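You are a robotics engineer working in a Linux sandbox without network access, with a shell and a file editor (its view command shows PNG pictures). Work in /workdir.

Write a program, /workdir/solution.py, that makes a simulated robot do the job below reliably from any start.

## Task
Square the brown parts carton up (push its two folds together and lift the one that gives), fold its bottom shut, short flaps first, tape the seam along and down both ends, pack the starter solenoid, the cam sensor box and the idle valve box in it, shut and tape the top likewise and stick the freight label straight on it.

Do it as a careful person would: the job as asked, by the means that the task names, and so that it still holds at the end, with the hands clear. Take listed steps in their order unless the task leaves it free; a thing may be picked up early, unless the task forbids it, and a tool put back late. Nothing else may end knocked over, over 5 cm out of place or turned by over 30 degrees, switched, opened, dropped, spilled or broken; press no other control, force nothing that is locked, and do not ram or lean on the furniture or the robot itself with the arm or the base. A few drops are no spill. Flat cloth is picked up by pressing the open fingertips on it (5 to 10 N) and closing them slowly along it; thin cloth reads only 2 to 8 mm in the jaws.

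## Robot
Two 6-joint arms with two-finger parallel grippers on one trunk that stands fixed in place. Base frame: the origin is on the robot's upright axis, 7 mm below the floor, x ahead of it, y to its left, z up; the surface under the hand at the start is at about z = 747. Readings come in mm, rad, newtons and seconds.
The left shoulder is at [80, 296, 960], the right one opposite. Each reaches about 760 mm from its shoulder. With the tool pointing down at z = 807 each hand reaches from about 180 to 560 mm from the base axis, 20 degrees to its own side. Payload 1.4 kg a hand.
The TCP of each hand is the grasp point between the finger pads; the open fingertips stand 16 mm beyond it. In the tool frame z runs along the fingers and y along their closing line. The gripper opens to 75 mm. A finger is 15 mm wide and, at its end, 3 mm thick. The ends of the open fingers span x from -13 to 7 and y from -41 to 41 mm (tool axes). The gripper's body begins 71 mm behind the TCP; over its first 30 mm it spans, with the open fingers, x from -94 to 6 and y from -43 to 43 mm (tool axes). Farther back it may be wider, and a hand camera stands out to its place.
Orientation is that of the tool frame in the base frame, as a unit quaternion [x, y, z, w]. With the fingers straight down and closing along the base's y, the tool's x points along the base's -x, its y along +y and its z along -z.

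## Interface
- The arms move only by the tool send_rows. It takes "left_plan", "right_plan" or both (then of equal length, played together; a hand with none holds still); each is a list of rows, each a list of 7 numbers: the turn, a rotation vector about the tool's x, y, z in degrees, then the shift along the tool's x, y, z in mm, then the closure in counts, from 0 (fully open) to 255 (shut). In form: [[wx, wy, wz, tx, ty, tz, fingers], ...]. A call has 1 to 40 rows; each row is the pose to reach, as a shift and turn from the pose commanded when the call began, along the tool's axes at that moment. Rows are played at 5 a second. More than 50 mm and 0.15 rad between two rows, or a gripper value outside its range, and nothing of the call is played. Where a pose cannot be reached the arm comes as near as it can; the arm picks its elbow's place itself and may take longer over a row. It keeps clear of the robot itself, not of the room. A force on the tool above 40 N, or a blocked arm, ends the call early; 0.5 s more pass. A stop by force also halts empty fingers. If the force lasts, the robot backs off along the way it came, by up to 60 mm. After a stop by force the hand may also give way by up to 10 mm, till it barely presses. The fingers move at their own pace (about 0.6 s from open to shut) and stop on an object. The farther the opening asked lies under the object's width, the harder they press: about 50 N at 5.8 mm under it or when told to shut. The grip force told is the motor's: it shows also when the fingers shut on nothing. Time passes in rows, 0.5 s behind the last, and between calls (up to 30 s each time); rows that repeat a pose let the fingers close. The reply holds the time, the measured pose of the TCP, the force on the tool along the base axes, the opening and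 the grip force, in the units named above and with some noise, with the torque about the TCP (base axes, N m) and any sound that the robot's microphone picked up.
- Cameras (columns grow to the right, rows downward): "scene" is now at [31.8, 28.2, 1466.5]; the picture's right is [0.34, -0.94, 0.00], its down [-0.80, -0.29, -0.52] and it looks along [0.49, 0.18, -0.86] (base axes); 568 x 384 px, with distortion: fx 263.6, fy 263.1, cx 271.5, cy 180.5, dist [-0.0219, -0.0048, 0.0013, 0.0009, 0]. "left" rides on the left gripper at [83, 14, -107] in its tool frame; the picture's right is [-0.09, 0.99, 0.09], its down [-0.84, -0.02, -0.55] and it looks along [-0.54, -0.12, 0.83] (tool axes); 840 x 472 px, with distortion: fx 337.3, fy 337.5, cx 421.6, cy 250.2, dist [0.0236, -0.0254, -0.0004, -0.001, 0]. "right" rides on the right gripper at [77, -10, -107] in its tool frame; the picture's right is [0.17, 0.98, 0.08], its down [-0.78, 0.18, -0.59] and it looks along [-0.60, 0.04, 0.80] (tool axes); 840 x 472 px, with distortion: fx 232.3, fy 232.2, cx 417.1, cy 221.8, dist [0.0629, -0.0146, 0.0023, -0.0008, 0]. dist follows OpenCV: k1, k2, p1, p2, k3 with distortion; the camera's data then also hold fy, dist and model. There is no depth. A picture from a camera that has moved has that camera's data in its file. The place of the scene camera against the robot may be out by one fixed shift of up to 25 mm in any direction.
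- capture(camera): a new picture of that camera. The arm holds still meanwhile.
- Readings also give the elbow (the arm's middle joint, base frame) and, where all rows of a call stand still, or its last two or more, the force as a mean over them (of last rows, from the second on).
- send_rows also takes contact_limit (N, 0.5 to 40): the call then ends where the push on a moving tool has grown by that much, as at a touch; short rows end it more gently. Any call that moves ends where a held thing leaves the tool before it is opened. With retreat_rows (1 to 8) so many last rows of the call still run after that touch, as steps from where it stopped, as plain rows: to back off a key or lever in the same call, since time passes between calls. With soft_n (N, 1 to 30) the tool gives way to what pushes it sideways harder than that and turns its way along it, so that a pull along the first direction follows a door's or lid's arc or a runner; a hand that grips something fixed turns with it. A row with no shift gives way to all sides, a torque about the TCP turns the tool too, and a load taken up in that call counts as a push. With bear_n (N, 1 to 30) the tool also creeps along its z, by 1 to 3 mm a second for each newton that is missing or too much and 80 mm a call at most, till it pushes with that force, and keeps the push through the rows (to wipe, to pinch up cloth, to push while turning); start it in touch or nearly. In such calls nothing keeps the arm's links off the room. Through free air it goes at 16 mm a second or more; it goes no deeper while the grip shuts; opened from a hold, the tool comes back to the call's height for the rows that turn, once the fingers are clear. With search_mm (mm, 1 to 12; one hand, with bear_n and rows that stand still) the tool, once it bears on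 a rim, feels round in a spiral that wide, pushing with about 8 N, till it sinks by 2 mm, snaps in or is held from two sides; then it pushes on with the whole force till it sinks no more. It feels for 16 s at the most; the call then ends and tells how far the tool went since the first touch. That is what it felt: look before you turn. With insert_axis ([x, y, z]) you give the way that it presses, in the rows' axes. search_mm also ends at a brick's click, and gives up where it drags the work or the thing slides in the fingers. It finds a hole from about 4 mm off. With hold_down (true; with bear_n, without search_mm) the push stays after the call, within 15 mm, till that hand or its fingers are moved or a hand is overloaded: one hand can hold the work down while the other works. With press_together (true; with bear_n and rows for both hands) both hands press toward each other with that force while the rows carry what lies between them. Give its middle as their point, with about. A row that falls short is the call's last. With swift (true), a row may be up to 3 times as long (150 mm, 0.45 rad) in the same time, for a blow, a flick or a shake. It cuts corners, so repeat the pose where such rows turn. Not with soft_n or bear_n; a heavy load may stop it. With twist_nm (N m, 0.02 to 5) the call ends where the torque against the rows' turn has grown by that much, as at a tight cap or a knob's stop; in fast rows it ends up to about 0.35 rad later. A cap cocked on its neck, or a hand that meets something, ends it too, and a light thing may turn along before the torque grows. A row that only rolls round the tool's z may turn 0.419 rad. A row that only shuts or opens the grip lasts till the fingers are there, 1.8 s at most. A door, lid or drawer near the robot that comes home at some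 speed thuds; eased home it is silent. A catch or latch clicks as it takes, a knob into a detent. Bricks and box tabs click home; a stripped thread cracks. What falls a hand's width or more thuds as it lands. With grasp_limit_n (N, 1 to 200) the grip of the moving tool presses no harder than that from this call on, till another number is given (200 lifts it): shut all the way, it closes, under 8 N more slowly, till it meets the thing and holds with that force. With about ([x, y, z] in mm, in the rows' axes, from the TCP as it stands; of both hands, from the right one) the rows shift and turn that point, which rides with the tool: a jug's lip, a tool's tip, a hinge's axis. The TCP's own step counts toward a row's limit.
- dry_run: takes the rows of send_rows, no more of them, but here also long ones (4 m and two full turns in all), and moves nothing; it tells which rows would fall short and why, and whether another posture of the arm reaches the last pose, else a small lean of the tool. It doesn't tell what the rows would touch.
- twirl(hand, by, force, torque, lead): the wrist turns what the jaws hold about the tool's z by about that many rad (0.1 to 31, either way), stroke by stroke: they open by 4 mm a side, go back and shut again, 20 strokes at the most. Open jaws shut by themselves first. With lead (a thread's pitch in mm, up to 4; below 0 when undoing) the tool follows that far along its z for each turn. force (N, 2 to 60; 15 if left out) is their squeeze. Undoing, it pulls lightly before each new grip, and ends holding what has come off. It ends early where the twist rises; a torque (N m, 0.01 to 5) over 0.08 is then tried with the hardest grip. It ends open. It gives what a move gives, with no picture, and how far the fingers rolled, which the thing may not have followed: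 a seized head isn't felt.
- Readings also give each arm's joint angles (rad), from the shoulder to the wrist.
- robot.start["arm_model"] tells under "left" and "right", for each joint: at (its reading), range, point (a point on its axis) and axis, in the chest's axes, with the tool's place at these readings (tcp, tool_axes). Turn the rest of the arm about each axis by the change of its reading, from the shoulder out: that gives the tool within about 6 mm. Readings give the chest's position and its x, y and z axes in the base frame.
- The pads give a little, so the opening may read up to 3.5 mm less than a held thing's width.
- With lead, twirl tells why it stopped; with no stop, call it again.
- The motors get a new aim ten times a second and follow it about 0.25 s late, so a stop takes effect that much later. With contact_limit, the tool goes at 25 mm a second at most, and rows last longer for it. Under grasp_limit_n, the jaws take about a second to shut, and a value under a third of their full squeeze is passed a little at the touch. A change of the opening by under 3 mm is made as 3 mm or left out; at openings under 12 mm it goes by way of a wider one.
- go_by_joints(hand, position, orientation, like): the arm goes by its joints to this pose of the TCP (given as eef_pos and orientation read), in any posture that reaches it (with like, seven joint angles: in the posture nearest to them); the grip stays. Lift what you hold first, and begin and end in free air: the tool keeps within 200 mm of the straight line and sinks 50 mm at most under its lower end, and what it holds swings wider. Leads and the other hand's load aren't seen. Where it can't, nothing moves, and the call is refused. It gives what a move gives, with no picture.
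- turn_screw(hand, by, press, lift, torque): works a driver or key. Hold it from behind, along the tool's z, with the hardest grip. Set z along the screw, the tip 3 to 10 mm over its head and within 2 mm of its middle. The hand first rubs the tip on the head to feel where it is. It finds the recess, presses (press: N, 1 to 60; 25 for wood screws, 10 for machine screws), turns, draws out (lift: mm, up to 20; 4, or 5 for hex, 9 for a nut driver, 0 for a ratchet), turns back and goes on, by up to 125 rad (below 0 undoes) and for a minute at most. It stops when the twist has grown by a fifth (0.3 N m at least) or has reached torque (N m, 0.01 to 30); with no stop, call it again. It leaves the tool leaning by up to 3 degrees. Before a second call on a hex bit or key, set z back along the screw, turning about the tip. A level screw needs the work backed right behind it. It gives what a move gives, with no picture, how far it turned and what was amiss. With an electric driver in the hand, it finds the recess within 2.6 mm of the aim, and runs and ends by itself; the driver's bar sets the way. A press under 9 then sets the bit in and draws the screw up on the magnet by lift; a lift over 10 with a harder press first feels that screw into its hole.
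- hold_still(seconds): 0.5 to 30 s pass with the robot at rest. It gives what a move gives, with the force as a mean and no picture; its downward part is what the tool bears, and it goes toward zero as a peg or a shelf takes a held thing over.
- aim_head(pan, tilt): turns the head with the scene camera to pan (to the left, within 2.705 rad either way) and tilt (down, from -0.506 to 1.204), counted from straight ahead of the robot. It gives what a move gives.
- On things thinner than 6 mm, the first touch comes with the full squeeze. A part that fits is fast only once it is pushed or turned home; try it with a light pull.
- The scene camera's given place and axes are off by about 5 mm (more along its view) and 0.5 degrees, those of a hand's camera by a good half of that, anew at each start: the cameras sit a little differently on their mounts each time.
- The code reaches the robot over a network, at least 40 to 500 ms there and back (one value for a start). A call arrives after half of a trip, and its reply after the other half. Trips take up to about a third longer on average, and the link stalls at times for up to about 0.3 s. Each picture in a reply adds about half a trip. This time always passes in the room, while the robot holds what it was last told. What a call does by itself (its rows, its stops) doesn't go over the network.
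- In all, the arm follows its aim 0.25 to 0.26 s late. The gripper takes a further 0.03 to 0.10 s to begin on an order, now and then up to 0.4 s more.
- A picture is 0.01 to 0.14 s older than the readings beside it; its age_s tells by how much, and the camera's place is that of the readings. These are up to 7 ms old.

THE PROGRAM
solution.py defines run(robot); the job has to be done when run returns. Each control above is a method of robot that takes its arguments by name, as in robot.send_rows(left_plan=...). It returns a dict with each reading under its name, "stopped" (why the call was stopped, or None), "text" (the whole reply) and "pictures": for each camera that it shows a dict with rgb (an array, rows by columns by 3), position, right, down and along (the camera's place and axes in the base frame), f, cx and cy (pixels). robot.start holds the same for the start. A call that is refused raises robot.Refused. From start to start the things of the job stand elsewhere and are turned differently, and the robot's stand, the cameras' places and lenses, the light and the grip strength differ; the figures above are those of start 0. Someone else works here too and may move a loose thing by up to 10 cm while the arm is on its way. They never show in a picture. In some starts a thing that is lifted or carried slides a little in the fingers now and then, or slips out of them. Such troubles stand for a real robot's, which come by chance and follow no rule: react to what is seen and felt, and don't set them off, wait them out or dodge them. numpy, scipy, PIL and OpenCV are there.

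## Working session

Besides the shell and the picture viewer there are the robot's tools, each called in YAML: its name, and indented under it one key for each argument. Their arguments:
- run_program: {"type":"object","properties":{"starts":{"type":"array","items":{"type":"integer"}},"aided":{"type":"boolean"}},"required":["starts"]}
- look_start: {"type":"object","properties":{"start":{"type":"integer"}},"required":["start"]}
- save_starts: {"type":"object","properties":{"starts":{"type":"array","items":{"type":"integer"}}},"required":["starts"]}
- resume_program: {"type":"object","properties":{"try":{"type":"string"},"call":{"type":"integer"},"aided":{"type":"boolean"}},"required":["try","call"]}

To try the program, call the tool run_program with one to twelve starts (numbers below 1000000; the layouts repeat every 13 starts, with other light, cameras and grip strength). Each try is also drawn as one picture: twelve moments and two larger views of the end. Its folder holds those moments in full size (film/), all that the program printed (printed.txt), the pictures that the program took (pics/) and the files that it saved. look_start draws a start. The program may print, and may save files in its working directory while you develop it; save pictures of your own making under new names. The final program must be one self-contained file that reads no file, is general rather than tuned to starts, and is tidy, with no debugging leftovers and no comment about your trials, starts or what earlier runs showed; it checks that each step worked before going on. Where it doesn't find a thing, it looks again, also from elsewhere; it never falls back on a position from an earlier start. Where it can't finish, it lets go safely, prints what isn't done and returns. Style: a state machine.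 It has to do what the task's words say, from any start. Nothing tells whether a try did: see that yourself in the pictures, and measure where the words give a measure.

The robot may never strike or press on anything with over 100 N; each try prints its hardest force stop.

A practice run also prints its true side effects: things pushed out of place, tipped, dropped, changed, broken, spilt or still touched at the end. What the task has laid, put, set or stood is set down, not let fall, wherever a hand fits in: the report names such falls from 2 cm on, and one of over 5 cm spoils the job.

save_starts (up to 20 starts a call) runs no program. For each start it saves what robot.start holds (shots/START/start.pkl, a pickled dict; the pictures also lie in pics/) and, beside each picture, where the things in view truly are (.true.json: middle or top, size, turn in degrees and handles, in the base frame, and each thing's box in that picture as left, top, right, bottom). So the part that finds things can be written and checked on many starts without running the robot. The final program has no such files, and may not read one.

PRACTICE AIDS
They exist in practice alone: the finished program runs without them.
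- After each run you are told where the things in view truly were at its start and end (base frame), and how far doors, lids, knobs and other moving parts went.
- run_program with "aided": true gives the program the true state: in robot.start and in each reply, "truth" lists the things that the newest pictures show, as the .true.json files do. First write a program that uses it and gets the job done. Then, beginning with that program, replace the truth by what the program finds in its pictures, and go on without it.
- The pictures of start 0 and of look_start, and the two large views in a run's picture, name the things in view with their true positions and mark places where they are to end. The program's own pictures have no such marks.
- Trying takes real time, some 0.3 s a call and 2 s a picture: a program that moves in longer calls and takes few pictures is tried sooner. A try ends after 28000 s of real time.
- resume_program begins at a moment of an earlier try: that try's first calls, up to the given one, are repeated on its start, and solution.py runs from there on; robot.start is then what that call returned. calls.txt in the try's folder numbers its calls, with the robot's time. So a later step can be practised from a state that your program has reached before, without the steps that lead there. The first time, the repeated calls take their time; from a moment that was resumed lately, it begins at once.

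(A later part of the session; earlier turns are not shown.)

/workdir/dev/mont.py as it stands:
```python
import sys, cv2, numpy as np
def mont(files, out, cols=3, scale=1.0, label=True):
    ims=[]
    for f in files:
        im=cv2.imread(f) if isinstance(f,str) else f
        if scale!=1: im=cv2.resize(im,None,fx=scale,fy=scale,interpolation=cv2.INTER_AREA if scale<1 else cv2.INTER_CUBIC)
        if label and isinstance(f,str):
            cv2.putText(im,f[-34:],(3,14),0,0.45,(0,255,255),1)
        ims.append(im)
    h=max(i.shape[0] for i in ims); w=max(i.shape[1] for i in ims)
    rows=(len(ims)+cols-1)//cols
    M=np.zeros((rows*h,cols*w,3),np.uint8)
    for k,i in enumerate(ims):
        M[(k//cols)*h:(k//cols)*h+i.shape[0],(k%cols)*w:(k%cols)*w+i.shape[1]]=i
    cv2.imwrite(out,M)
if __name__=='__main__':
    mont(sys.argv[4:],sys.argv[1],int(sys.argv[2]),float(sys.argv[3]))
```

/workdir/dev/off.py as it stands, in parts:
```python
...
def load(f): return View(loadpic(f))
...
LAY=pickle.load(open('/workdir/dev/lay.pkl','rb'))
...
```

```bash
cd /workdir; cat dev/pack.py dev/e37.py dev/top.py dev/e38.py dev/e39.py dev/e40.py dev/label.py dev/e44.py dev/e45.py
```

```text
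class Part:
    """A thing to pack: its middle P (x along it), its size, the squeeze it takes and about what it weighs."""

    def __init__(self, name, size, squeeze, weight, bite):
        self.name, self.size, self.squeeze, self.weight, self.bite = name, vec(*size), squeeze, weight, bite
        self.P = None

    def boxes(self):
        return [(self.P, self.size)]

    def balls(self):
        return outline_balls([(np.eye(4), self.size)], 0.0)

    def grasp(self, along, tilt):
        return pose(np.multiply.outer(along, X) + (self.size[2] / 2 - self.bite) * UP, rot(Y, tilt) @ frame(-UP, -Y))


def pick_room(rig, part, P, G):
    """The room that each grasp leaves at the part's place P, and which way round the part is best taken for it."""
    rooms = [leeway(rig, "left", np.stack([T @ G, pose(50 * UP) @ T @ G], 1), (part.name, "arm", "bench"), 75)
             for T in (P, P @ turn(UP, 180))]
    return np.max(rooms, 0), P @ turn(UP, 180 * np.argmax(rooms, 0))


def way_in(rig, carton, part, packed, takes):
    """A grasp that `takes` allows, the tool's poses from the part's seat up out of the carton, and their least room.

    The first two parts lie side by side at the far end, the last one before them. A beam search finds the way."""
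    floor = pose([*carton.K[:2, 3], rig.table + 2 * CARD], rot(UP, heading(-np.sign(carton.K[0, 0]) * carton.K[:3, 0])))
    half, chance = part.size / 2, np.random.default_rng(0)
    boxes = carton_boxes(carton.K, (None,) * 4, carton.top) + [box for other in packed for box in other.boxes()]
    hand, load = hand_balls(part.size[1] + 8), part.balls() - [0, 0, 0, 3]

    def room(P, G):
        gap = box_gap(np.concatenate([moved(P @ G, hand), moved(P, load)], 1), boxes)
        return 6 + np.minimum(np.minimum(3 * gap, 150 * rig.margin("left", P @ G)), 45)

    low, high = (((-60, 34, 0, -26, 0), (-42, 48, 12, 0, 18)),
                 ((-60, -44, 0, -26, -18), (-42, -24, 26, 4, 4)),
                 ((94 - half[0], -20, -6, 6, -4), (110 - half[0], 20, 14, 32, 16)))[len(packed)]
    u, v, along, tilt, lean = chance.uniform(low, high, (3000, 5)).T
    G = part.grasp(along, -tilt)
    P = floor @ pose(np.column_stack([u, v, half[2] * cosd(lean) + half[1] * np.abs(sind(lean))]),
                     rot(UP, chance.uniform(-5, 5, len(u))) @ rot(X, lean))
    least = room(P, G)
    keep = np.argsort(-least)[:200]
    ways, G, least = P[keep, None], G[keep], np.minimum(least[keep], takes(G[keep]))
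    cost = np.exp(-least / 6)
    for _ in range(14):
        keep = np.repeat(np.argsort(cost)[:25], 40)
        last, step = ways[keep, -1], chance.uniform(-1, 1, (len(keep), 5))
        P = pose(last[:, :3, 3] + step[:, :3] * [7, 5, 0] + 13.5 * UP,
                 rot(X, 4 * step[:, 2]) @ rot(Y, 5 * step[:, 3]) @ rot(UP, 2 * step[:, 4]) @ last[:, :3, :3])
        now, ahead = room(P, G[keep]), room(pose(25 * UP) @ P, G[keep])
        ways, G, least = np.concatenate([ways[keep], P[:, None]], 1), G[keep], np.minimum(least[keep], now)
        cost = cost[keep] + np.exp(-now / 6) + 0.1 * np.exp(-ahead / 12) + 0.003 * (step ** 2).sum(1)
    best = np.argmin(cost); log('way', I(room(ways[best], G[best])), I(apply(inv(floor), ways[best, 0, :3, 3])), ((ways[best] @ G[best])[[0, -1], :3, 2]).ravel())
    return G[best], ways[best] @ G[best], least[best]


def pick_up(rig, part, P, G):
    """Grips the part, which lies at P, and lifts it. False if it is not in the jaws then."""
    rig.move(speed=80, rest=2, left=P @ G)
    rig.grip(rows=7, options={"grasp_limit_n": part.squeeze}, left=SHUT); state(rig, 'gripped', ['left'])
    rig.arms["left"].take(moved(inv(G), part.balls()), part.weight, apply(inv(G), np.zeros(3)))
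    rig.room[part.name] = []
    rig.move(speed=100, rest=3, left=pose(60 * UP) @ P @ G); state(rig, 'lifted', ['left']); snap(rig, 'held', 'left')
    return abs(rig.opening("left") - part.size[1]) < 10


def let_go(rig, part):
    rig.arms["left"].take()
    rig.move(speed=60, rest=2, left=pushing(rig.aim("left"), -0.5 * UP)); state(rig, 'down', ['left']); snap(rig, 'in')
    rig.grip(rows=3, options={"grasp_limit_n": 200}, left=closure(rig.opening("left") + 11))
def mkparts(): return [Part('idle valve box',(75,55,50),12,1.5,13),Part('cam sensor box',(100,45,40),12,1.2,11),Part('starter solenoid',(98,46,46),30,4,18)]
def main(robot):
    rig,c,tints,m=back(robot); packed=[]
    for p in mkparts():
        t=rig.robot.truth[p.name]; p.size=vec(*t['size']); p.size[1]-=4*(p.weight>3); p.P=pose([t['centre'][0]+14,t['centre'][1]-3,rig.table+p.size[2]/2],rot(UP,t['yaw']))
        G,way,room=way_in(rig,c,p,packed,lambda G:pick_room(rig,p,p.P,G)[0]); way=list(way); P=pick_room(rig,p,p.P,G[None])[1][0]; log(p.name,round(room))
        if room<0: return
        travel(rig,'left',pose(70*UP)@P@G,OPEN,rest=3); snap(rig,'over','left')
        if not pick_up(rig,p,P,G) and not hasattr(robot,'T'): return
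        travel(rig,'left',way[-1]); rig.move(speed=70,rest=2,left=way[-2::-1]); state(rig,'in',['left'])
        let_go(rig,p); rig.move(speed=90,left=way[1:]); T=way[0]@inv(G); p.P=pose([*T[:2,3],rig.table+7+p.size[2]/2],rot(UP,heading(T[:3,0]))); packed.append(p)
        park(rig); relook(rig,c,tints)
    ck('packed',rig,c,tints,**{k:m[k] for k in 'ABG'})
RIDGE = vec(-53, 0, -27)


def sliding(K, goal, weight):
    """The force and the moment that it takes to slide a carton of that weight from K toward the goal."""
    twist = np.r_[(goal - K)[:2, 3], 75 * math.radians(wrap(heading(goal[:3, 0]) - heading(K[:3, 0])))]
    twist *= 0.25 * weight / max(np.linalg.norm(twist), 8)
    return vec(*twist[:2], 0), 0.075 * twist[2] * UP


def tow(rig, carton, goal, tints, weight=10.0):
    """Slides the packed, open carton by an unfolded long flap, as far toward the goal as one grip allows."""
    G, room = flap_pinches(carton, -1, [side for side in (1, 3) if carton.top[side] < 15])
    back, best = pose(-45 * UP), (0,)
    for share in (1, 0.7, 0.45, 0.25):
        Ks = np.array([blend(carton.K, goal, s) for s in np.linspace(0, share, 5)])
        ways = np.concatenate([(Ks[0] @ G @ back)[:, None], Ks[None] @ G[:, None], (Ks[-1] @ G @ back)[:, None]], 1)
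        for hand in HANDS:
            spare = np.minimum(np.minimum(leeway(rig, hand, ways, ("carton", "arm"), 40), 3 * room), 25)
            spare *= share * (1 - np.abs(G[:, 0, 3]) / 250)
            best = max(best, (spare.max(), hand, G[np.argmax(spare)], Ks[-1]), key=lambda b: b[0])
    if not best[0]:
        raise Failed("no long flap of the carton is within reach")
    _, hand, G, goal = best; log('tow', hand, round(best[0]), I(G[:3, 3]), G[:3, 2], I(goal[:2, 3]), round(heading(goal[:3, 0])))
    travel(rig, hand, carton.K @ G @ back, closure(40))
    rig.move(speed=80, **{hand: carton.K @ G})
    rig.grip(**{hand: SHUT})
    force, moment = sliding(carton.K, goal, weight)
    keys = [pushing(K @ G, force, K[:3, 3]) for K in (blend(carton.K, goal, s) for s in np.linspace(0, 1, 5))]
    rig.move(speed=80, rest=2, **{hand: [(T, load + np.r_[0, 0, 0, moment]) for T, load in keys]}); rig.look(); state(rig, 'towed', [hand])
    rig.move(speed=80, **{hand: rig.tool(hand)})
    rig.grip(**{hand: closure(40)})
    rig.move(**{hand: rig.aim(hand) @ back})
    carton.K = goal
    rig.room["carton"] = carton.boxes()
    park(rig, hand)


def push_down(rig, carton, end, side):
    """Pushes a bent flap down with the shut fingertips: a long one till it is shut, a short one on to the parts."""
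    H, start = hinge(carton.K, side, end), carton.flaps(end)[side]
    fold, reach, press = ((114, 56, 4), (89, 62, 6.5))[side % 2]
    angles, direction = np.r_[start - 24, np.linspace(start, fold, 6)], unit(-UP - 0.3 * H[:3, 0])
    tips = pose([apply(H @ turn(Y, -a), [2, 0, reach]) for a in angles])
    ways = tips[None] @ tip_at(np.zeros(3), attitudes(direction, 40, 10, 20), TIP)[:, None]
    own = np.min([box_gap(moved(ways[:, k], behind_tips()), carton.folded(end, side, max(a, start)).boxes())
                  for k, a in enumerate(angles)], 0)
    hand, way = handiest(rig, ways, 0.0, np.minimum(3 * own + 6, 25), "a flap is out of reach", 5 * ways[:, 0, :3, 2] @ direction)
    travel(rig, hand, pose(40 * UP) @ way[0], SHUT, rest=0)
    rig.move(speed=70, rest=2, **{hand: [pushing(T, -np.interp(a - start, (0, 30), (0, press)) * UP) for T, a in zip(way, angles)]}); rig.look(hand); state(rig, 'push', [hand])
    rig.move(speed=90, **{hand: [way[-1], way[-3], pose(60 * UP) @ way[-5]]})
    carton.flaps(end)[side] = rest_angle(fold)
    rig.room["carton"] = carton.boxes()
    park(rig, hand)


def latch_plan(rig, carton, side, holder):
    """How one hand lays its fingers' ridge on both short top flaps while the other folds a long flap over them."""
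    H, folder = hinge(carton.K, side, -1), OTHER[holder]
    holds = np.array([H @ tip_at(vec(-82 - across, 0, -12), rot(UP, way + yaw) @ rot(X, lean) @ rot(Y, 47) @ frame(-UP, Y), RIDGE)
                      for way in (90, -90) for yaw in range(-24, 25, 12) for lean in range(-30, 31, 10) for across in (10, 22, 34)])
    holds = np.stack([pose(lift * UP) @ holds for lift in (90, 45, 0)], 1)
    flaps = carton_boxes(carton.K, (None,) * 4, [None if s % 2 == 0 else 35 * (s == side) for s in range(4)])
    held = np.minimum(leeway(rig, holder, holds, ("carton", "arm"), 0), 3 * box_gap(moved(holds, hand_balls(0)), flaps).min(1) + 6)
    ways, own = crease_ways(carton, -1, side, (0, 18, 35, 50, 64))
    folded = np.minimum(leeway(rig, folder, ways, ("carton", "arm"), 14), 3 * own)
    a, b = np.argsort(-held)[:15], np.argsort(-folded)[:40]
    holding = arm_balls(rig.arms[holder], rig.arms[holder].joints(holds[a])[0], hand_balls(0)).reshape(len(a), 1, -1, 4)
    folding = arm_balls(rig.arms[folder], rig.arms[folder].joints(ways[b, 3])[0], hand_balls(3))
    room = np.minimum(np.minimum(held[a, None], folded[b]), ball_gap(holding, folding[None]) - 15)
    i, j = np.unravel_index(room.argmax(), room.shape)
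    return room.max(), side, holder, holds[a[i]], ways[b[j]]


def latch(rig, carton):
    """Catches both short top flaps under a long one. Gives that flap's side."""
    pressed = Carton(carton.K, carton.square, carton.bottom, (100, 0, 100, 0))
    room, side, holder, holds, way = max((latch_plan(rig, pressed, s, h) for s in (1, 3) for h in HANDS), key=lambda plan: plan[0])
    if room <= 0:
        raise Failed("the hands have no room to hold the top flaps")
    folder, back = OTHER[holder], pose(-45 * UP); log('latch', room, side, holder)
    travel(rig, folder, way[0] @ back, closure(40))
    rig.move(speed=80, **{folder: way[0]})
    rig.grip(**{folder: SHUT})
    travel(rig, holder, holds[0], SHUT, rest=0)

    def rep(tag):
        snap(rig, 'l'); state(rig, tag)
    rig.move(speed=70, rest=2, **{holder: [holds[1], pushing(holds[2], -4 * UP, apply(holds[2], RIDGE))]}); rep('held')
    keys = [pushing(T, -press * UP, carton.K[:3, 3]) for T, press in zip(way[1:], (0, 1, 2, 3, 3))]
    rig.move(speed=80, rest=2, **{folder: keys[:3]}); rep('half')
    rig.move(speed=90, **{holder: list(holds[::-1])})
    park(rig, holder); rep('left')
    rig.move(speed=80, rest=2, **{folder: keys[3:]}); rep('full')
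    rig.move(speed=120, **{folder: [way[4], way[3]]})
    rig.grip(**{folder: closure(20)})
    rig.move(**{folder: rig.aim(folder) @ back})
    carton.top[:] = np.where(np.arange(4) == side, rest_angle(64), (86, 0, 86, 0))
    rig.room["carton"] = carton.boxes()
    park(rig)
    return side
HOLD=[12,1]
def main(robot):
    rig,c,tints,m=back(robot); keep={k:m[k] for k in 'ABG'}
    tow(rig,c,upright(rig,490,-100,-40)); relook(rig,c,tints)
    for s in (0,2):
        bend(rig,c,-1,[s]); relook(rig,c,tints); push_down(rig,c,s); relook(rig,c,tints)
    ck('topshort',rig,c,tints,**keep)
    s=latch(rig,c); relook(rig,c,tints,top=(0,5,0,5))
    bend(rig,c,-1,[4-s],(78,70,62)); relook(rig,c,tints,top=(0,5,0,5)); ck('toplong',rig,c,tints,**keep)
def main(robot):
    rig,c,tints,m=back(robot); keep={k:m[k] for k in 'ABG'}
    tow(rig,c,upright(rig,440,-90,-90)); relook(rig,c,tints); ck('prelatch',rig,c,tints,**keep)
    s=latch(rig,c); relook(rig,c,tints,top=(0,5,0,5)); ck('latched',rig,c,tints,**keep)
    tow(rig,c,upright(rig,500,-100,-40)); relook(rig,c,tints,top=(0,5,0,5))
    bend(rig,c,-1,[4-s],(78,70,62)); relook(rig,c,tints,top=(0,5,0,5)); ck('toplong',rig,c,tints,**keep)
def main(robot):
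    rig,c,tints,m=back(robot); keep={k:m[k] for k in 'ABG'}; G=m['G']; B=m['B']
    goal=upright(rig,500,-100,-40)
    for k in range(4):
        if apart(c.K,goal)<22: break
        tow(rig,c,goal,tints); relook(rig,c,tints,top=(0,5,0,5))
    bend(rig,c,-1,[3],(78,70,62)); relook(rig,c,tints,top=(0,5,0,5)); ck('toplong',rig,c,tints,**keep)
    S=seam(rig,c,-1); log('room',I(stroke_room(rig,S,G)),steadying(rig,S,G)[1])
    B=true_gun(rig); G0=gun_grasp(-32,8,1); snap(rig,'gun')
    travel(rig,'right',pose(60*UP)@B@G0,closure(55),rest=3); snap(rig,'gun','right')
    lift_gun(rig,B,G0); rig.move(right=pose(80*UP)@B@G0,rest=3); snap(rig,'held','right'); ck('topgun',rig,c,tints,**{**keep,'B':B})
    st=Stroke(rig,S,G); st.shut_flaps(); c.top[:]=90; rig.room['carton']=c.boxes(); snap(rig,'s'); state(rig,'shut')
    st.up_the_far_end(); snap(rig,'s'); st.along_the_seam(); snap(rig,'s'); st.down_the_near_end(); log('broken',st.broken)
    travel(rig,'right',pose(50*UP)@B@G0); drop_gun(rig,B,G0)
    travel(rig,'right',viewpose(rig,'right',apply(S,[-135,0,-20]),300,S[:3,:3]@vec(.6,-.4,-.7)),OPEN,rest=3); snap(rig,'w','right')
    park(rig); relook(rig,c,tints)
    ck('toptaped',rig,c,tints,**{**keep,'B':B})
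LABEL, FEEDER, OVERHANG = vec(114, 76, 0.4), vec(118, 120, 75), 24.0
LABEL_PITCHES = (10, 20, 30, 40, 50)


def feeder_boxes(L):
    """The feeder under a label that lies at L, with x pointing from its free end to the feeder."""
    return [(L @ pose([OVERHANG + (FEEDER[0] - LABEL[0]) / 2, 0, -1 - FEEDER[2] / 2]), FEEDER)]


def label_end(L, pitch):
    """The axes of the label's free third when that is bent up."""
    return L @ pose(-LABEL[0] / 6 * X) @ turn(Y, pitch)


def label_rooms(rig, hand, L, G, widths):
    """For each pinch G of the label at L, the pitch that leaves most room, and that room."""
    rooms = []
    for pitch, width in zip(LABEL_PITCHES, widths):
        E = label_end(L, pitch)
        ways = np.stack([E @ pose(-35 * X) @ G, E @ G, pose(60 * UP) @ E @ G], 1)
        own = box_gap(moved(E @ G, hand_balls(width)), rig.room["feeder"] + rig.room["carton"])
        arm = box_gap(arm_balls(rig.arms[hand], rig.arms[hand].joints(E @ G)[0], BODY_BALLS), rig.room["feeder"] + rig.room["carton"])
        rooms.append(np.minimum(np.minimum(leeway(rig, hand, ways, ("arm", "feeder", "carton"), width), 20),
                                np.minimum(4 * own, 1.5 * arm)) - 0.12 * abs(pitch - 22))
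    return np.array(LABEL_PITCHES)[np.argmax(rooms, 0)], np.max(rooms, 0)


def label_plan(rig, carton, L):
    """The hand, its pinch, the label's place on the carton and the pitches to take and to lay it with."""
    S = seam(rig, carton, -1)
    G = np.array([tip_at(vec(-22, -22 * sind(yaw), 0), rot(UP, yaw) @ frame(X, face * UP), TIP)
                  for yaw in range(-90, 91, 10) for face in (1, -1)])
    plans = []
    for hand in HANDS:
        take, first = label_rooms(rig, hand, L, G, np.minimum(24 + 76 * sind(LABEL_PITCHES), 75))
        for place in (S @ pose(aside * Y) @ turn(UP, way) for aside in (36, -36) for way in (0, 180)):
            lay, second = label_rooms(rig, hand, place, G, [4] * 5)
            k = np.argmax(np.minimum(first, second) + 0.1 * (first + second))
            plans.append((min(first[k], second[k]), hand, G[k], place, take[k], lay[k]))
    return max(plans, key=lambda plan: plan[0])


def dabbing(rig, hand, points, beside):
    """Tool poses that put the shut fingertips on those points of the carton's top, clear of the balls `beside`."""
    R = attitudes(-UP, 60, 12, 20)
    ways = pose(points)[None] @ tip_at(np.zeros(3), R, TIP)[:, None]
    room = 4 * (moved(ways[:, 0], behind_tips()) @ vec(0, 0, 1, -1) - points[0][2]).min(1) + 12
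    arm = rig.arms[hand]
    room = np.minimum(room, ball_gap(arm_balls(arm, arm.joints(ways[:, 0])[0], hand_balls(0)), beside) - 12)
    return handiest(rig, ways, 0.0, np.minimum(room, 22), "the label is out of reach", -10 * R[:, 2, 2], [hand])[1]
def main(robot):
    rig,c,tints,m=back(robot); keep={k:m[k] for k in 'ABG'}
    L=pose([561,136,rig.table+76],rot(UP,21)); rig.room['label feeder']=[]; rig.room['feeder']=feeder_boxes(L)
    r,h,G,P,a,b=label_plan(rig,c,L); o=OTHER[h]; log(r,h,a,b)
    def rep(tag,cam='scene'):
        snap(rig,'w' if cam=='scene' else 'v',cam); t=rig.robot.truth['freight label']; state(rig,(tag,rig.heard,t['centre'],t['yaw'],t['tilt']),[h])
    E=label_end(L,a)
    travel(rig,h,E@pose(-35*X)@G,closure(24+76*sind(a)),rest=0)
    rig.move(speed=50,rest=2,**{h:E@G}); rep('at',h)
    rig.grip(**{h:SHUT})
    rig.move(speed=60,**{h:pose(100*UP)@E@G}); rep('up')
    E=label_end(P,b); arm=rig.arms[h]; arm.take(moved(inv(G),outline_balls([(turn(Y,18)@pose(38*X),(76,76,4))])))
    travel(rig,h,pose(90*UP)@E@G); arm.take(); rep('over'); ck('over',rig,c,tints,P=P,E=E,GL=G,**keep)
    W=dabbing(rig,o,apply(P,[[30,0,0]]+[[x,y,0] for x in (38,0,-38) for y in (-18,18)]),arm_balls(arm,arm.joints(E@G)[0],hand_balls(10)))
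    ahead=P[:3,0]
    rig.move(speed=50,rest=2,**{h:pose(60*UP+20*ahead)@E@G}); rep('60')
    rig.move(speed=40,rest=2,**{h:pose(30*UP+8*ahead)@E@G}); rep('30')
    rig.move(speed=40,rest=2,**{h:E@G}); rep('0'); snap(rig,'v',h)
    travel(rig,o,pose(40*UP)@W[0],SHUT); snap(rig,'v',o)
    rig.move(speed=70,rest=3,**{o:[W[0],pushing(W[0],-8*UP)]}); rep('pressed',o)
    rig.grip(**{h:closure(14)}); rep('open',o)
    rig.move(speed=40,**{h:[pose(-30*ahead)@E@G,pose(-45*ahead+40*UP)@E@G]}); rep('off',o)
    park(rig,h)
    rig.move(speed=90,**{o:[W[0],pose(25*UP)@W[0]]+[k for T in W[1:] for k in (pose(25*UP)@T,T,pushing(T,-8*UP),pushing(T,-8*UP),T,pose(25*UP)@T)]}); rep('dabbed',o)
    park(rig); rep('end'); relook(rig,c,tints); ck('labelled',rig,c,tints,P=P,**keep)
def main(robot):
    rig,c,tints,m=back(robot); keep={k:m[k] for k in 'ABG'}; P,E,G=m['P'],m['E'],m['GL']; h,o='right','left'
    def rep(tag,cam='left'):
        snap(rig,'w' if cam=='scene' else 'v',cam); t=rig.robot.truth['freight label']; state(rig,(tag,rig.heard,t['centre'],t['yaw'],t['tilt']),[h])
    T=viewpose(rig,o,P[:3,3]+20*UP,340,vec(-.6,-1,-.4),floor=860); log(leeway(rig,o,T[None,None]))
    travel(rig,o,T,OPEN); rep('over')
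    ahead=P[:3,0]
    rig.move(speed=50,rest=2,**{h:pose(60*UP+24*ahead)@E@G})
    rig.move(speed=40,rest=2,**{h:pose(30*UP+8*ahead)@E@G}); rep('30')
    rig.move(speed=40,rest=2,**{h:E@G}); rep('0')
    rig.grip(**{h:closure(14)}); rep('open')
    rig.move(speed=40,**{h:[pose(-30*ahead)@E@G]}); rep('off')
    rig.move(speed=40,**{h:[pose(-45*ahead+40*UP)@E@G]}); rep('off')
    park(rig,o)
    W=dabbing(rig,h,apply(P,[[x,y,0] for x in (38,0,-38) for y in (-18,18)]),vec(0,0,0,0)[None])
    travel(rig,h,pose(40*UP)@W[0],SHUT)
    rig.move(speed=90,**{h:[k for T in W for k in (pose(25*UP)@T,T,pushing(T,-8*UP),pushing(T,-8*UP),T,pose(25*UP)@T)]}); rep('dabbed',h)
    park(rig); rep('end','scene'); relook(rig,c,tints); ck('labelled',rig,c,tints,P=P,**keep)
```

```bash
cd /workdir; cat dev/devlib.py dev/build.py dev/fake.py dev/off.py dev/e46.py; cat last
```

```text
import pickle, base64, copy
np.set_printoptions(precision=1,suppress=True,linewidth=170)
class Spy:
    """counts calls, keeps the newest truth"""
    def __init__(s,robot,n=0):
        s.r=robot; s.n=n; s.start=robot.start; s.Refused=robot.Refused; s.truth={}; s.fresh=set(); s.eat(robot.start); s.pics=[]
    def eat(s,r):
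        s.fresh=set()
        for t in r.get('truth') or []:
            k=t['name'].replace('brown parts carton ','').replace('brown parts ',''); s.truth[k]=t; s.fresh.add(k)
    def __getattr__(s,name):
        def f(**k):
            r=getattr(s.r,name)(**k); s.n+=1; s.eat(r)
            if r.get('stopped'): log('STOP',s.n,r['stopped'])
            if name!='dry_run':
                ex=[l for l in r['text'].split('\n') if not l.startswith(('left_','right_','chest','head pan','clock','taken','stops so far','stopped in','heard: rip','heard: snap')) and 'joints allow' not in l]
                if ex: log('NOTE',s.n,ex)
            return r
        return f
def log(*a):
    with open('log.txt','a') as f: print(*a,file=f)
def angles(sp):
    ab=lambda k:''.join(w[0] for w in k.split()[:2])
    c=sp.truth.get('carton') if 'carton' in sp.fresh else None
    w=[(180-sp.truth[k]['now'] if k[0]=='b' else sp.truth[k]['now']) for k in sorted(sp.fresh) if k.endswith('wall')]
    return (f"W={w[-1]:.1f} " if w else '')+' '.join(f"{ab(k)}={sp.truth[k]['now']:.0f}" for k in sorted(sp.fresh,key=lambda k:k.split()[::-1]) if k.endswith('flap') and abs(sp.truth[k]['now'])>1.5)+(f" |{vec(*c['centre']).astype(int)} y{c['yaw']:.0f} t{c['tilt']}" if c else '')
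def checkpoint(name,rig,**more):
    r=copy.copy(rig); r.robot=None; r.reading={k:v for k,v in r.reading.items() if k!='pictures'}
    pickle.dump(dict(n=rig.robot.n,rig={**r.__dict__,'arms':{h:a.__dict__ for h,a in r.arms.items()}},more=more,truth=rig.robot.truth),open(f'ck_{name}.pkl','wb')); log('checkpoint',name,rig.robot.n)
def restore(robot):
    d=pickle.loads(base64.b64decode(CK)); rig=Rig.__new__(Rig); rig.__dict__.update(d['rig']); rig.robot=Spy(robot,d['n']); globals()['RIG']=rig; rig.robot.truth={**d['truth'],**rig.robot.truth}
    for h in HANDS:
        a=Arm.__new__(Arm); a.load=np.zeros(6); a.lead=np.zeros(6); a.take(); a.__dict__.update(d['rig']['arms'][h]); rig.arms[h]=a
    if not getattr(rig,'room',None):
        rig.room=fixtures(rig.table)
        for k,t in rig.robot.truth.items():
            if 'size' in t and 'centre' in t and k not in ('carton','freight label'): rig.room[k]=[(pose(vec(*t['centre'])+[11,-2,2],rot(UP,t['yaw'])),t['size'])]
        rig.room['leaflet']=[(pose([760,-260,850]),(60,420,260))]
    return rig,d['more']
def snap(rig,name,cam='scene'):
    v=rig.look(cam); cv2.imwrite(f's_{rig.robot.n:03d}_{name}.png',v.rgb[...,::-1]); pickle.dump({k:x for k,x in v.__dict__.items() if k!='rgb'},open(f's_{rig.robot.n:03d}_{name}.pkl','wb')); return v
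def I(a): return '['+' '.join(str(int(round(x))) for x in a)+']'
def state(rig,tag,hands=HANDS):
    log(rig.robot.n,tag,*[f"{h[0]}{I(rig.tool(h)[:3,3])} d{I((rig.tool(h)-rig.aim(h))[:3,3])} r{I(np.degrees(rotvec(rig.tool(h)[:3,:3]@rig.aim(h)[:3,:3].T)))} F{I(rig.force(h))}"+(f" o{rig.opening(h):.1f}" if 0.4<rig.opening(h)<74 else '') for h in hands],angles(rig.robot))
def viewpose(rig,hand,target,dist,along=(0,0,-1),floor=None):
    mount=rig.arms[hand].mount[:3,3]; best=None; along=unit(along)
    B=frame(along,[0.3,1,0.1]); q0=rig.joints(hand)
    for t in (0,8,16,24,32,42):
        for a in range(0,360,45) if t else (0,):
            d=B@rot(UP,a)@rot([1,0,0],t)@UP
            for r in range(0,360,15):
                R=frame(d,B[:,1])@rot(UP,r)@rot([0,1,0],17)
                T=pose(target-dist*d-R@mount,R); q,m=rig.arms[hand].joints(T)
                if m>0.08 and apply(T,[0,0,16])[2]>(floor or rig.table+80):
                    s=t-10*min(m,.4)+2*np.abs(q-q0).max()
                    if best is None or s<best[0]: best=(s,T)
    return best[1]
def run(robot):
    import traceback
    try: main(robot)
    except Exception as e: log(' < '.join(f'{f.name}:{f.line[:70]}' for f in traceback.extract_tb(e.__traceback__)[:0:-1]),repr(e))
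def overlay(view,solids,scale=2,col=(0,255,255)):
    im=cv2.resize(view.rgb[...,::-1],None,fx=scale,fy=scale,interpolation=cv2.INTER_CUBIC)
    for p in view.project(np.concatenate(solids)[:,0]): cv2.circle(im,tuple(np.round((p+.5)*scale-.5).astype(int).tolist()),0,col,-1)
    return im
def ck(name,rig,carton,tints,**more): checkpoint(name,rig,carton=carton.__dict__,tints=tints,**more)
def back(robot):
    rig,m=restore(robot); c=Carton(np.eye(4)); c.__dict__.update(m['carton']); return rig,c,m['tints'],m
def true_gun(rig):
    rig.look(); t=rig.robot.truth['red tape gun']; return pose([t['centre'][0]+13,t['centre'][1],rig.table+29],rot(UP,t['yaw']))
def setarm(rig,h,key,grip=None):
    T,load=key; a=rig.arms[h]; q=a.joints(T)[0]; a.lead=a.lead_for(q,load); a.load=load; a.command=fk(h,q+a.lead)
    if grip is not None: a.grip=grip
import sys,base64,os,pickle
# build.py experiment.py [checkpoint.pkl]
parts=[p for p in 'lib0 vis0 rig calib model plan see job gun clamp pack top label find'.split() if os.path.exists(f'/workdir/dev/{p}.py')]
src='\n\n'.join(open(f'/workdir/dev/{p}.py').read() for p in parts+['devlib'])
if len(sys.argv)>2:
    b=open(sys.argv[2],'rb').read(); src+='\nCK=%r\n'%base64.b64encode(b).decode(); print('call',pickle.loads(b)['n'])
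open('/workdir/solution.py','w').write(src+'\n\n'+'\n'.join(open(f).read() for f in sys.argv[1].split(',')))
"""dry run of solution.py on an ideal robot: catches crashes and unreachable poses"""
import os,pickle,sys
G={'__name__':'s'}; exec(compile(open('/workdir/solution.py').read(),'/workdir/solution.py','exec'),G); globals().update(G)
os.makedirs('/tmp/fake',exist_ok=True); os.chdir('/tmp/fake'); os.system('rm -f *; touch log.txt')
class Fake:
    class Refused(Exception): pass
    def __init__(s):
        d=pickle.loads(base64.b64decode(CK)); s.start=pickle.load(open('/workdir/shots/8/start.pkl','rb')); s.T={h:d['rig']['arms'][h]['command'] for h in HANDS}; s.o={h:75 for h in HANDS}; s.rows=0
    def rep(s,**k):
        r=dict(stopped=None,text='heard: rip',clock=s.rows/5); rig=G.get('RIG'); T={h:fk(h,ik(h,s.T[h])[0]-rig.arms[h].lead) for h in HANDS}
        for h in HANDS: r.update({h+'_eef_pos':T[h][:3,3],h+'_orientation':Rot.from_matrix(T[h][:3,:3]).as_quat(),h+'_ft_force':[0,9,0],h+'_moment':[0,0,0],h+'_opening':s.o[h],h+'_grip_force':0})
        return r
    hold_still=aim_head=rep
    def capture(s,camera): return dict(pictures=s.start['pictures'],text='clock')
    def send_rows(s,**k):
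        for h in HANDS:
            T0=s.T[h]
            for r in k.get(h+'_plan',[]):
                T=T0@small_pose(np.r_[r[3:6],r[:3]]); D=inv(s.T[h])@T
                assert np.linalg.norm(D[:3,3])<50 and np.linalg.norm(rotvec(D[:3,:3]))<.15,'row too long'
                s.T[h]=T; s.o[h]=max(21,75*(1-r[6]/255))
        s.rows+=3+len(k.get('left_plan') or k['right_plan']); return s.rep()
G['state']=lambda *a,**k:None
G['fit_carton']=lambda maps,c,**k:(c,1.0)
f=Fake(); run(f); t=open('log.txt').read(); print('fake:',t.strip()[-700:],f.rows/5,'s')
import os
for _f in [p for p in 'lib0 vis0 rig calib model plan see job gun clamp pack top label find devlib'.split() if os.path.exists(f'/workdir/dev/{p}.py')]: exec(compile(open(f'/workdir/dev/{_f}.py').read(),f'/workdir/dev/{_f}.py','exec'))
import json,glob,sys,os,time
sys.path.insert(0,'/workdir/dev')
from mont import mont
os.system('rm -f /tmp/m.jpg')
def loadpic(f):
    d=json.load(open(f[:-4]+'.json')); d['rgb']=cv2.imread(f)[...,::-1]; return d
def load(f): return View(loadpic(f))
def loadsnap(f):
    v=View.__new__(View); v.__dict__.update(pickle.load(open(f[:-4]+'.pkl','rb'))); v.rgb=cv2.imread(f)[...,::-1].copy(); return v
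def loadrig(f):
    global CK
    class R: start={}; Refused=None
    CK=base64.b64encode(open(f,'rb').read()); return restore(R)
def loadck(f):
    rig,m=loadrig(f); c=Carton(np.eye(4)); c.__dict__.update(m['carton']); return rig,c,m['tints'],m
LAY=pickle.load(open('/workdir/dev/lay.pkl','rb'))
def layroom(rig,L,names=('starter solenoid','cam sensor box','idle valve box','label feeder','red tape gun')):
    rig.room=fixtures(rig.table)
    for k in names:
        if k not in LAY[L]: continue
        t=LAY[L][k]; x,y=t['centre'][:2]
        if k=='red tape gun': rig.room['gun']=gun_boxes(pose([x+7,y,rig.table+29],rot(UP,t['yaw'])))
        else: rig.room[k]=[(pose([x+7,y,rig.table+t['size'][2]/2],rot(UP,t['yaw'])),t['size'])]
def main(robot):
    rig=Rig(Spy(robot)); globals()['RIG']=rig
    rig.swing(left=PARK,right=PARK); rig.robot.aim_head(pan=-0.1,tilt=1.05); snap(rig,'raw'); m=calibrate(rig); log({h:(len(x),round(max(x),1)) for h,x in m.items()},rig.table,rig.scene_error)
    rig.room=fixtures(rig.table)
    rig.robot.aim_head(pan=-0.7,tilt=1.0); snap(rig,'r')
    rig.robot.aim_head(pan=-0.1,tilt=1.05); snap(rig,'m')
    checkpoint('cal',rig); T=dict(rig.robot.truth)
    for k,t in T.items():
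        if 'size' in t and 'centre' in t and k not in ('carton','freight label'): rig.room[k]=[(pose([t['centre'][0]+7,t['centre'][1],rig.table+t['size'][2]/2],rot(UP,t['yaw'])),t['size'])]
    for k,h,up in (('starter solenoid','left',120),('cam sensor box','left',120),('idle valve box','left',120),('red tape gun','right',150)):
        if k not in T: continue
        R=attitudes(-UP,24,12,30); W=pose(vec(*T[k]['centre'][:2],rig.table+up),R)[:,None]
        try: _,w=handiest(rig,W,75,25,'x',-10*R[:,2,2],[h],()); travel(rig,h,w[0],rest=3); snap(rig,k[:3],h)
        except Failed as e: log(k,e)
    park(rig); rig.robot.aim_head(pan=2.5,tilt=-0.4)
#!/bin/bash
# last [cols scale]: log of the newest run, and its snaps as /tmp/m.jpg
rm -f /tmp/m.jpg; d=$(ls -d /workdir/runs/* | tail -1); echo $d; cat $d/log.txt
ls $d/s_*.png >/dev/null 2>&1 && python3 /workdir/dev/mont.py /tmp/m.jpg ${1:-2} ${2:-1} $d/s_*.png
```

```bash
cd /workdir; for s in 0 1 2 3 4 5 6 7 9 10 11 12; do echo -n "$s "; head -1 runs/078_start$s/log.txt | cut -c1-120; done; python3 dev/mont.py /tmp/m.jpg 3 1 $(for s in 0 1 2 3 4 5 6 7 9 10 11 12; do ls runs/078_start$s/s_*_m.png; done)
```

```text
0 {'left': (10, 1.9), 'right': (10, 1.3)} 752.8828235761184 [-6.2 -8.8 -1.5  0.1 -0.2  0. ]
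1 {'left': (10, 1.2), 'right': (9, 3.0)} 739.1313777473548 [-12.1   3.8  -5.5   0.4   0.3   0.5]
2 {'left': (10, 1.4), 'right': (10, 1.0)} 750.2909721628746 [-6.1 -0.  -4.1 -0.3 -0.  -0.3]
3 {'left': (10, 1.1), 'right': (10, 1.7)} 751.833803191264 [-8.4 11.6 -1.6  0.2 -0.3 -0.2]
4 {'left': (10, 0.9), 'right': (10, 1.4)} 748.1885804227707 [ -6.  -11.6  -6.5  -0.    0.2   0. ]
5 {'left': (10, 1.4), 'right': (10, 1.1)} 737.9683479921848 [-15.1 -14.4   5.2  -0.   -0.1  -0.1]
6 {'left': (10, 0.8), 'right': (10, 1.1)} 748.3379487537022 [-24.4  -9.8  -0.   -0.4   0.3   0.1]
7 {'left': (10, 1.7), 'right': (10, 1.8)} 751.8519060252565 [10.2 -1.6 -7.3 -0.  -0.1 -0.1]
9 {'left': (10, 1.6), 'right': (10, 0.8)} 750.4715446745654 [-5.6  3.8 -8.2 -0.3  0.1  0.2]
10 {'left': (10, 3.6), 'right': (10, 1.6)} 747.3636271184387 [-5.8 -8.5 -2.8  0.   0.1  0.2]
11 {'left': (10, 1.0), 'right': (10, 1.1)} 742.5233246242149 [-13.6 -11.2  -7.    0.3  -0.1  -0. ]
12 {'left': (10, 1.5), 'right': (10, 1.2)} 749.6050734664221 [-17.1   3.6   5.9  -0.   -0.3   0. ]
```

View /tmp/m.jpg

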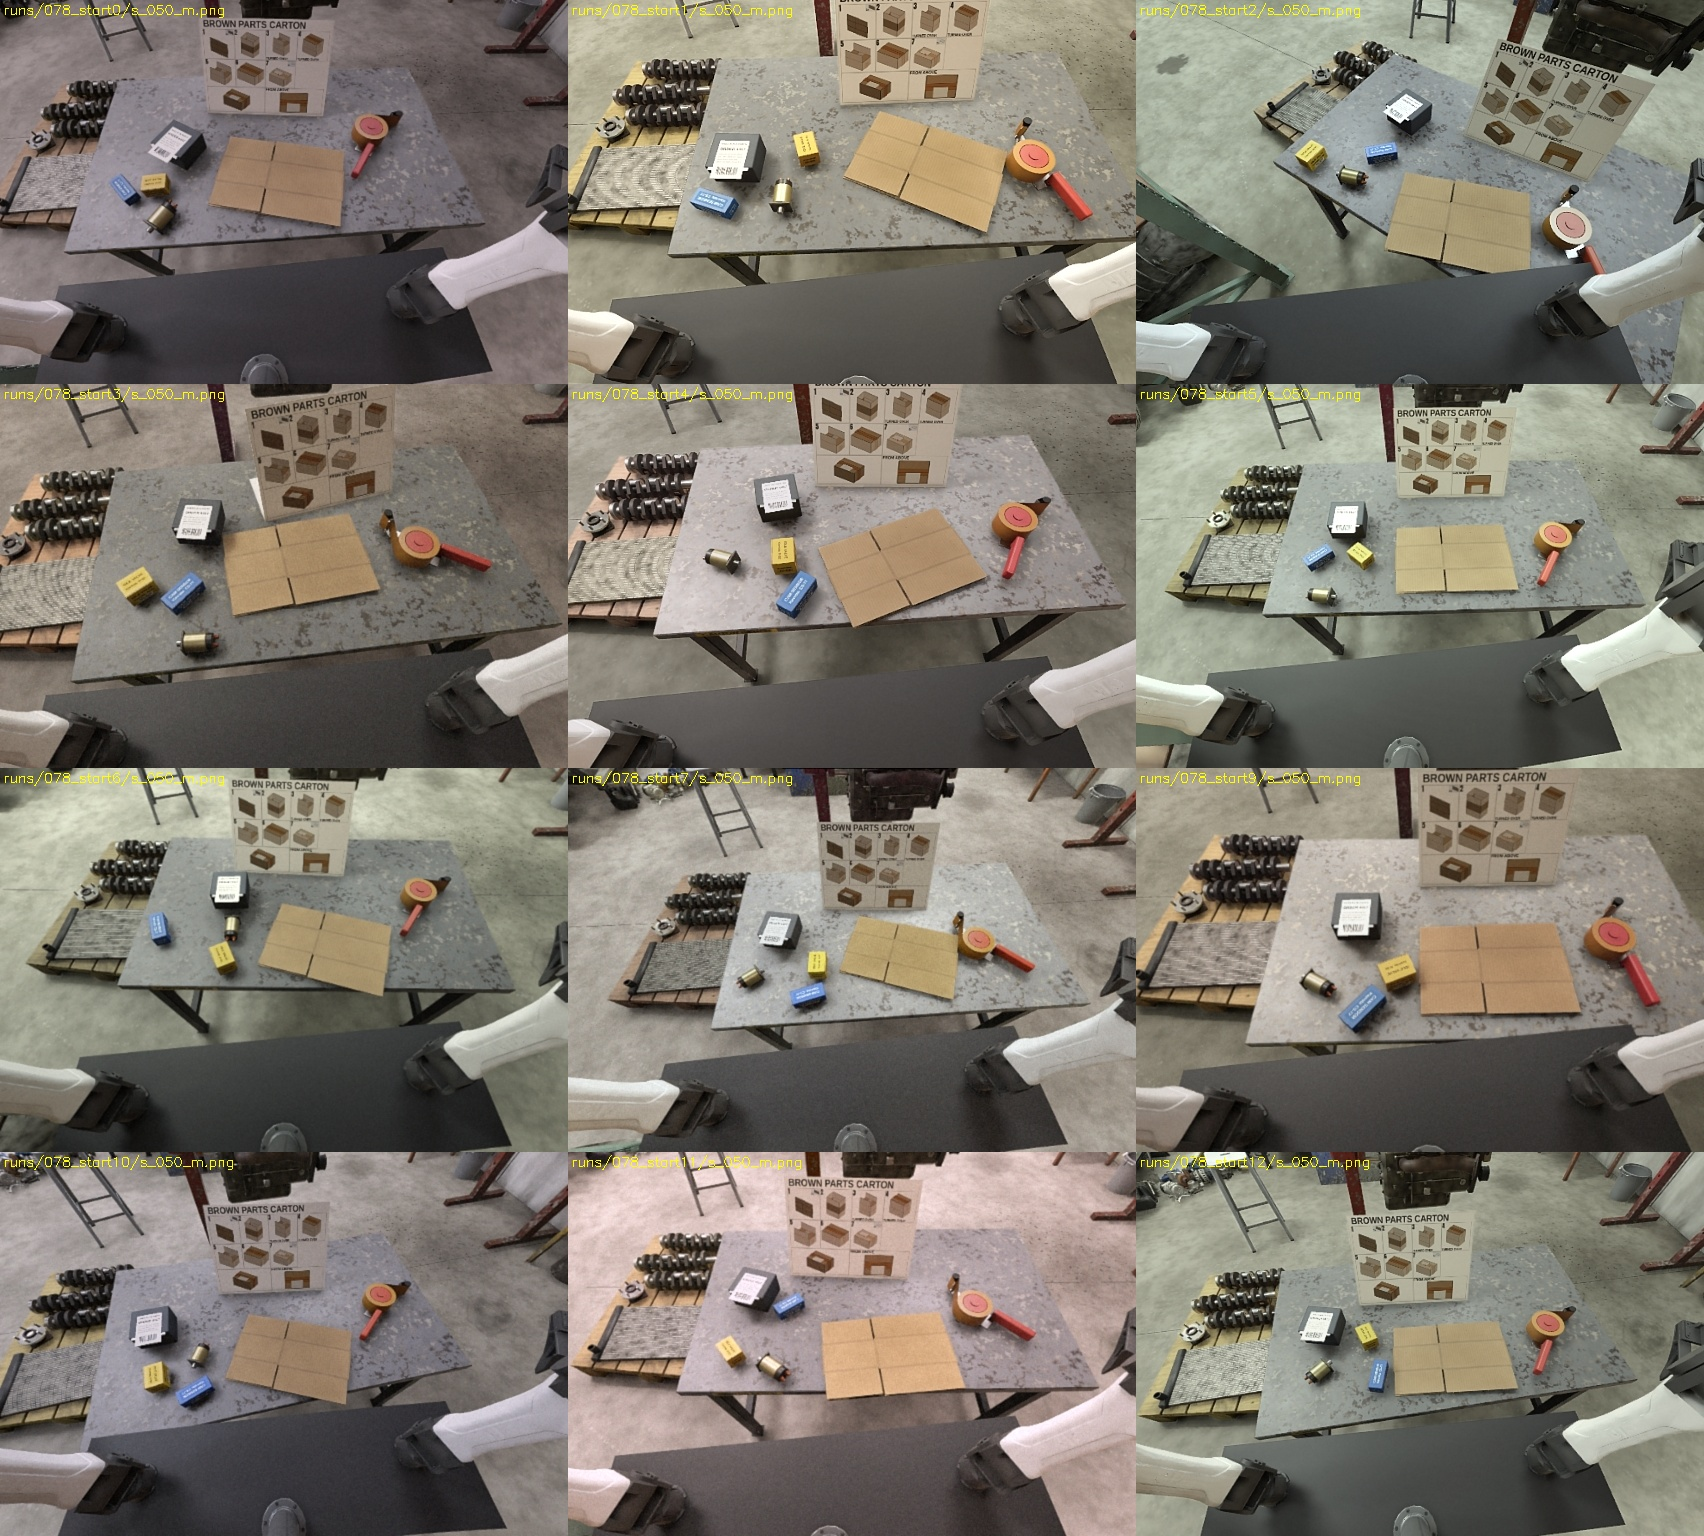

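```bash
cd /workdir; cat > /tmp/a.py <<'E'
exec(open('/workdir/dev/off.py').read())
for s in range(13):
    f=f'runs/078_start{s}/ck_cal.pkl' if s!=8 else glob.glob('runs/006*/ck_cal.pkl')[0]
    d=pickle.load(open(f,'rb')); T=d['truth']
    for k,t in T.items():
        if 'centre' in t and k not in LAY[s]: LAY[s][k]=t
    print(s,' '.join(f"{k.split()[0][:3]}({t['centre'][0]:.0f},{t['centre'][1]:.0f},{t['yaw']:.0f})" for k,t in sorted(LAY[s].items()) if 'centre' in t and not k.endswith(('flap','wall')) and k!='alternator'))
pickle.dump(LAY,open('dev/lay.pkl','wb'))
print([ (k,t) for k,t in LAY[0].items() if 'leaf' in k or 'instr' in k or 'sol' in k])
E
python3 /tmp/a.py; python3 dev/mont.py /tmp/m.jpg 3 0.66 $(for s in 0 4 5 7 9 12; do ls runs/078_start$s/s_*_sta.png; done) $(for s in 0 2 5; do ls runs/078_start$s/s_*_red.png; done)
```

```text
0 bro(471,-12,-106) cam(445,380,40) car(472,-12,-106) fre(559,237,-125) idl(448,285,-88) lab(580,222,-125) lea(813,-80,-98) red(550,-391,-38) sta(343,258,-37)
1 bro(507,-181,-121) cam(401,310,66) car(507,-181,-121) fre(493,260,-98) idl(541,74,10) lab(518,257,-98) lea(798,-247,-93) red(402,-538,16) sta(403,139,-6)
2 bro(365,-111,-109) cam(597,25,97) car(365,-111,-109) fre(737,-60,-138) idl(606,248,-39) lab(754,-80,-138) lea(622,-489,-123) red(241,-475,2) sta(512,120,-110)
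3 bro(473,-12,-85) cam(403,209,-46) car(473,-12,-85) fre(591,174,-100) idl(433,325,-55) lab(617,170,-100) lea(765,-205,-79) red(463,-455,56) sta(269,169,-92)
4 bro(457,-135,-73) cam(398,67,-36) car(457,-135,-73) fre(692,113,-83) idl(515,100,-178) lab(718,116,-83) lea(868,-213,-96) red(532,-547,-34) sta(523,266,67)
5 bro(498,-122,-95) cam(529,245,124) car(499,-122,-95) fre(635,148,-95) idl(516,104,44) lab(661,146,-95) lea(868,-251,-95) red(481,-535,-39) sta(384,223,78)
6 bro(500,-105,-112) cam(575,363,-165) car(500,-105,-112) fre(680,131,-93) idl(439,149,-160) lab(706,129,-93) red(606,-513,-41) sta(554,126,176)
7 bro(504,-144,-112) cam(339,111,102) car(504,-144,-112) fre(569,213,-103) idl(445,78,-4) lab(594,207,-103) lea(789,-164,-96) red(454,-516,42) sta(422,299,122)
8 bro(378,-123,-96) cam(309,148,46) car(378,-123,-96) fre(549,137,-69) idl(412,137,110) lab(574,146,-69) lea(776,-247,-92) red(470,-464,-20) sta(320,281,68)
9 bro(380,-138,-95) cam(284,118,133) car(380,-138,-95) fre(517,132,-95) idl(368,32,108) lab(543,130,-95) lea(750,-268,-95) red(375,-544,1) sta(358,230,-124)
10 bro(407,10,-108) cam(281,241,118) car(407,10,-108) fre(487,390,-82) idl(336,362,-166) lab(512,394,-82) lea(761,-23,-93) red(536,-399,-41) sta(401,238,-20)
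11 bro(411,-131,-90) cam(608,79,121) car(411,-131,-90) fre(647,199,-113) idl(451,251,-146) lab(671,189,-113) lea(826,-145,-99) red(512,-533,41) sta(385,127,-130)
12 bro(414,-91,-92) cam(354,73,-13) car(414,-91,-92) fre(529,262,-101) idl(506,108,21) lab(554,257,-101) lea(757,-74,-92) red(447,-501,-36) sta(389,261,132)
[('starter solenoid', {'name': 'starter solenoid', 'centre': [343.0, 258.0, 771.0], 'size': [105.0, 53.0, 49.0], 'yaw': -37.0, 'tilt': 0, 'foot_top_z': [747.0, 796.0], 'box': [432, 99, 516, 200]}), ('leaflet', {'name': 'leaflet', 'centre': [813.0, -80.0, 879.0], 'size': [420.0, 193.0, 265.0], 'yaw': -98.0, 'tilt': 0, 'foot_top_z': [747.0, 1012.0]})]
```

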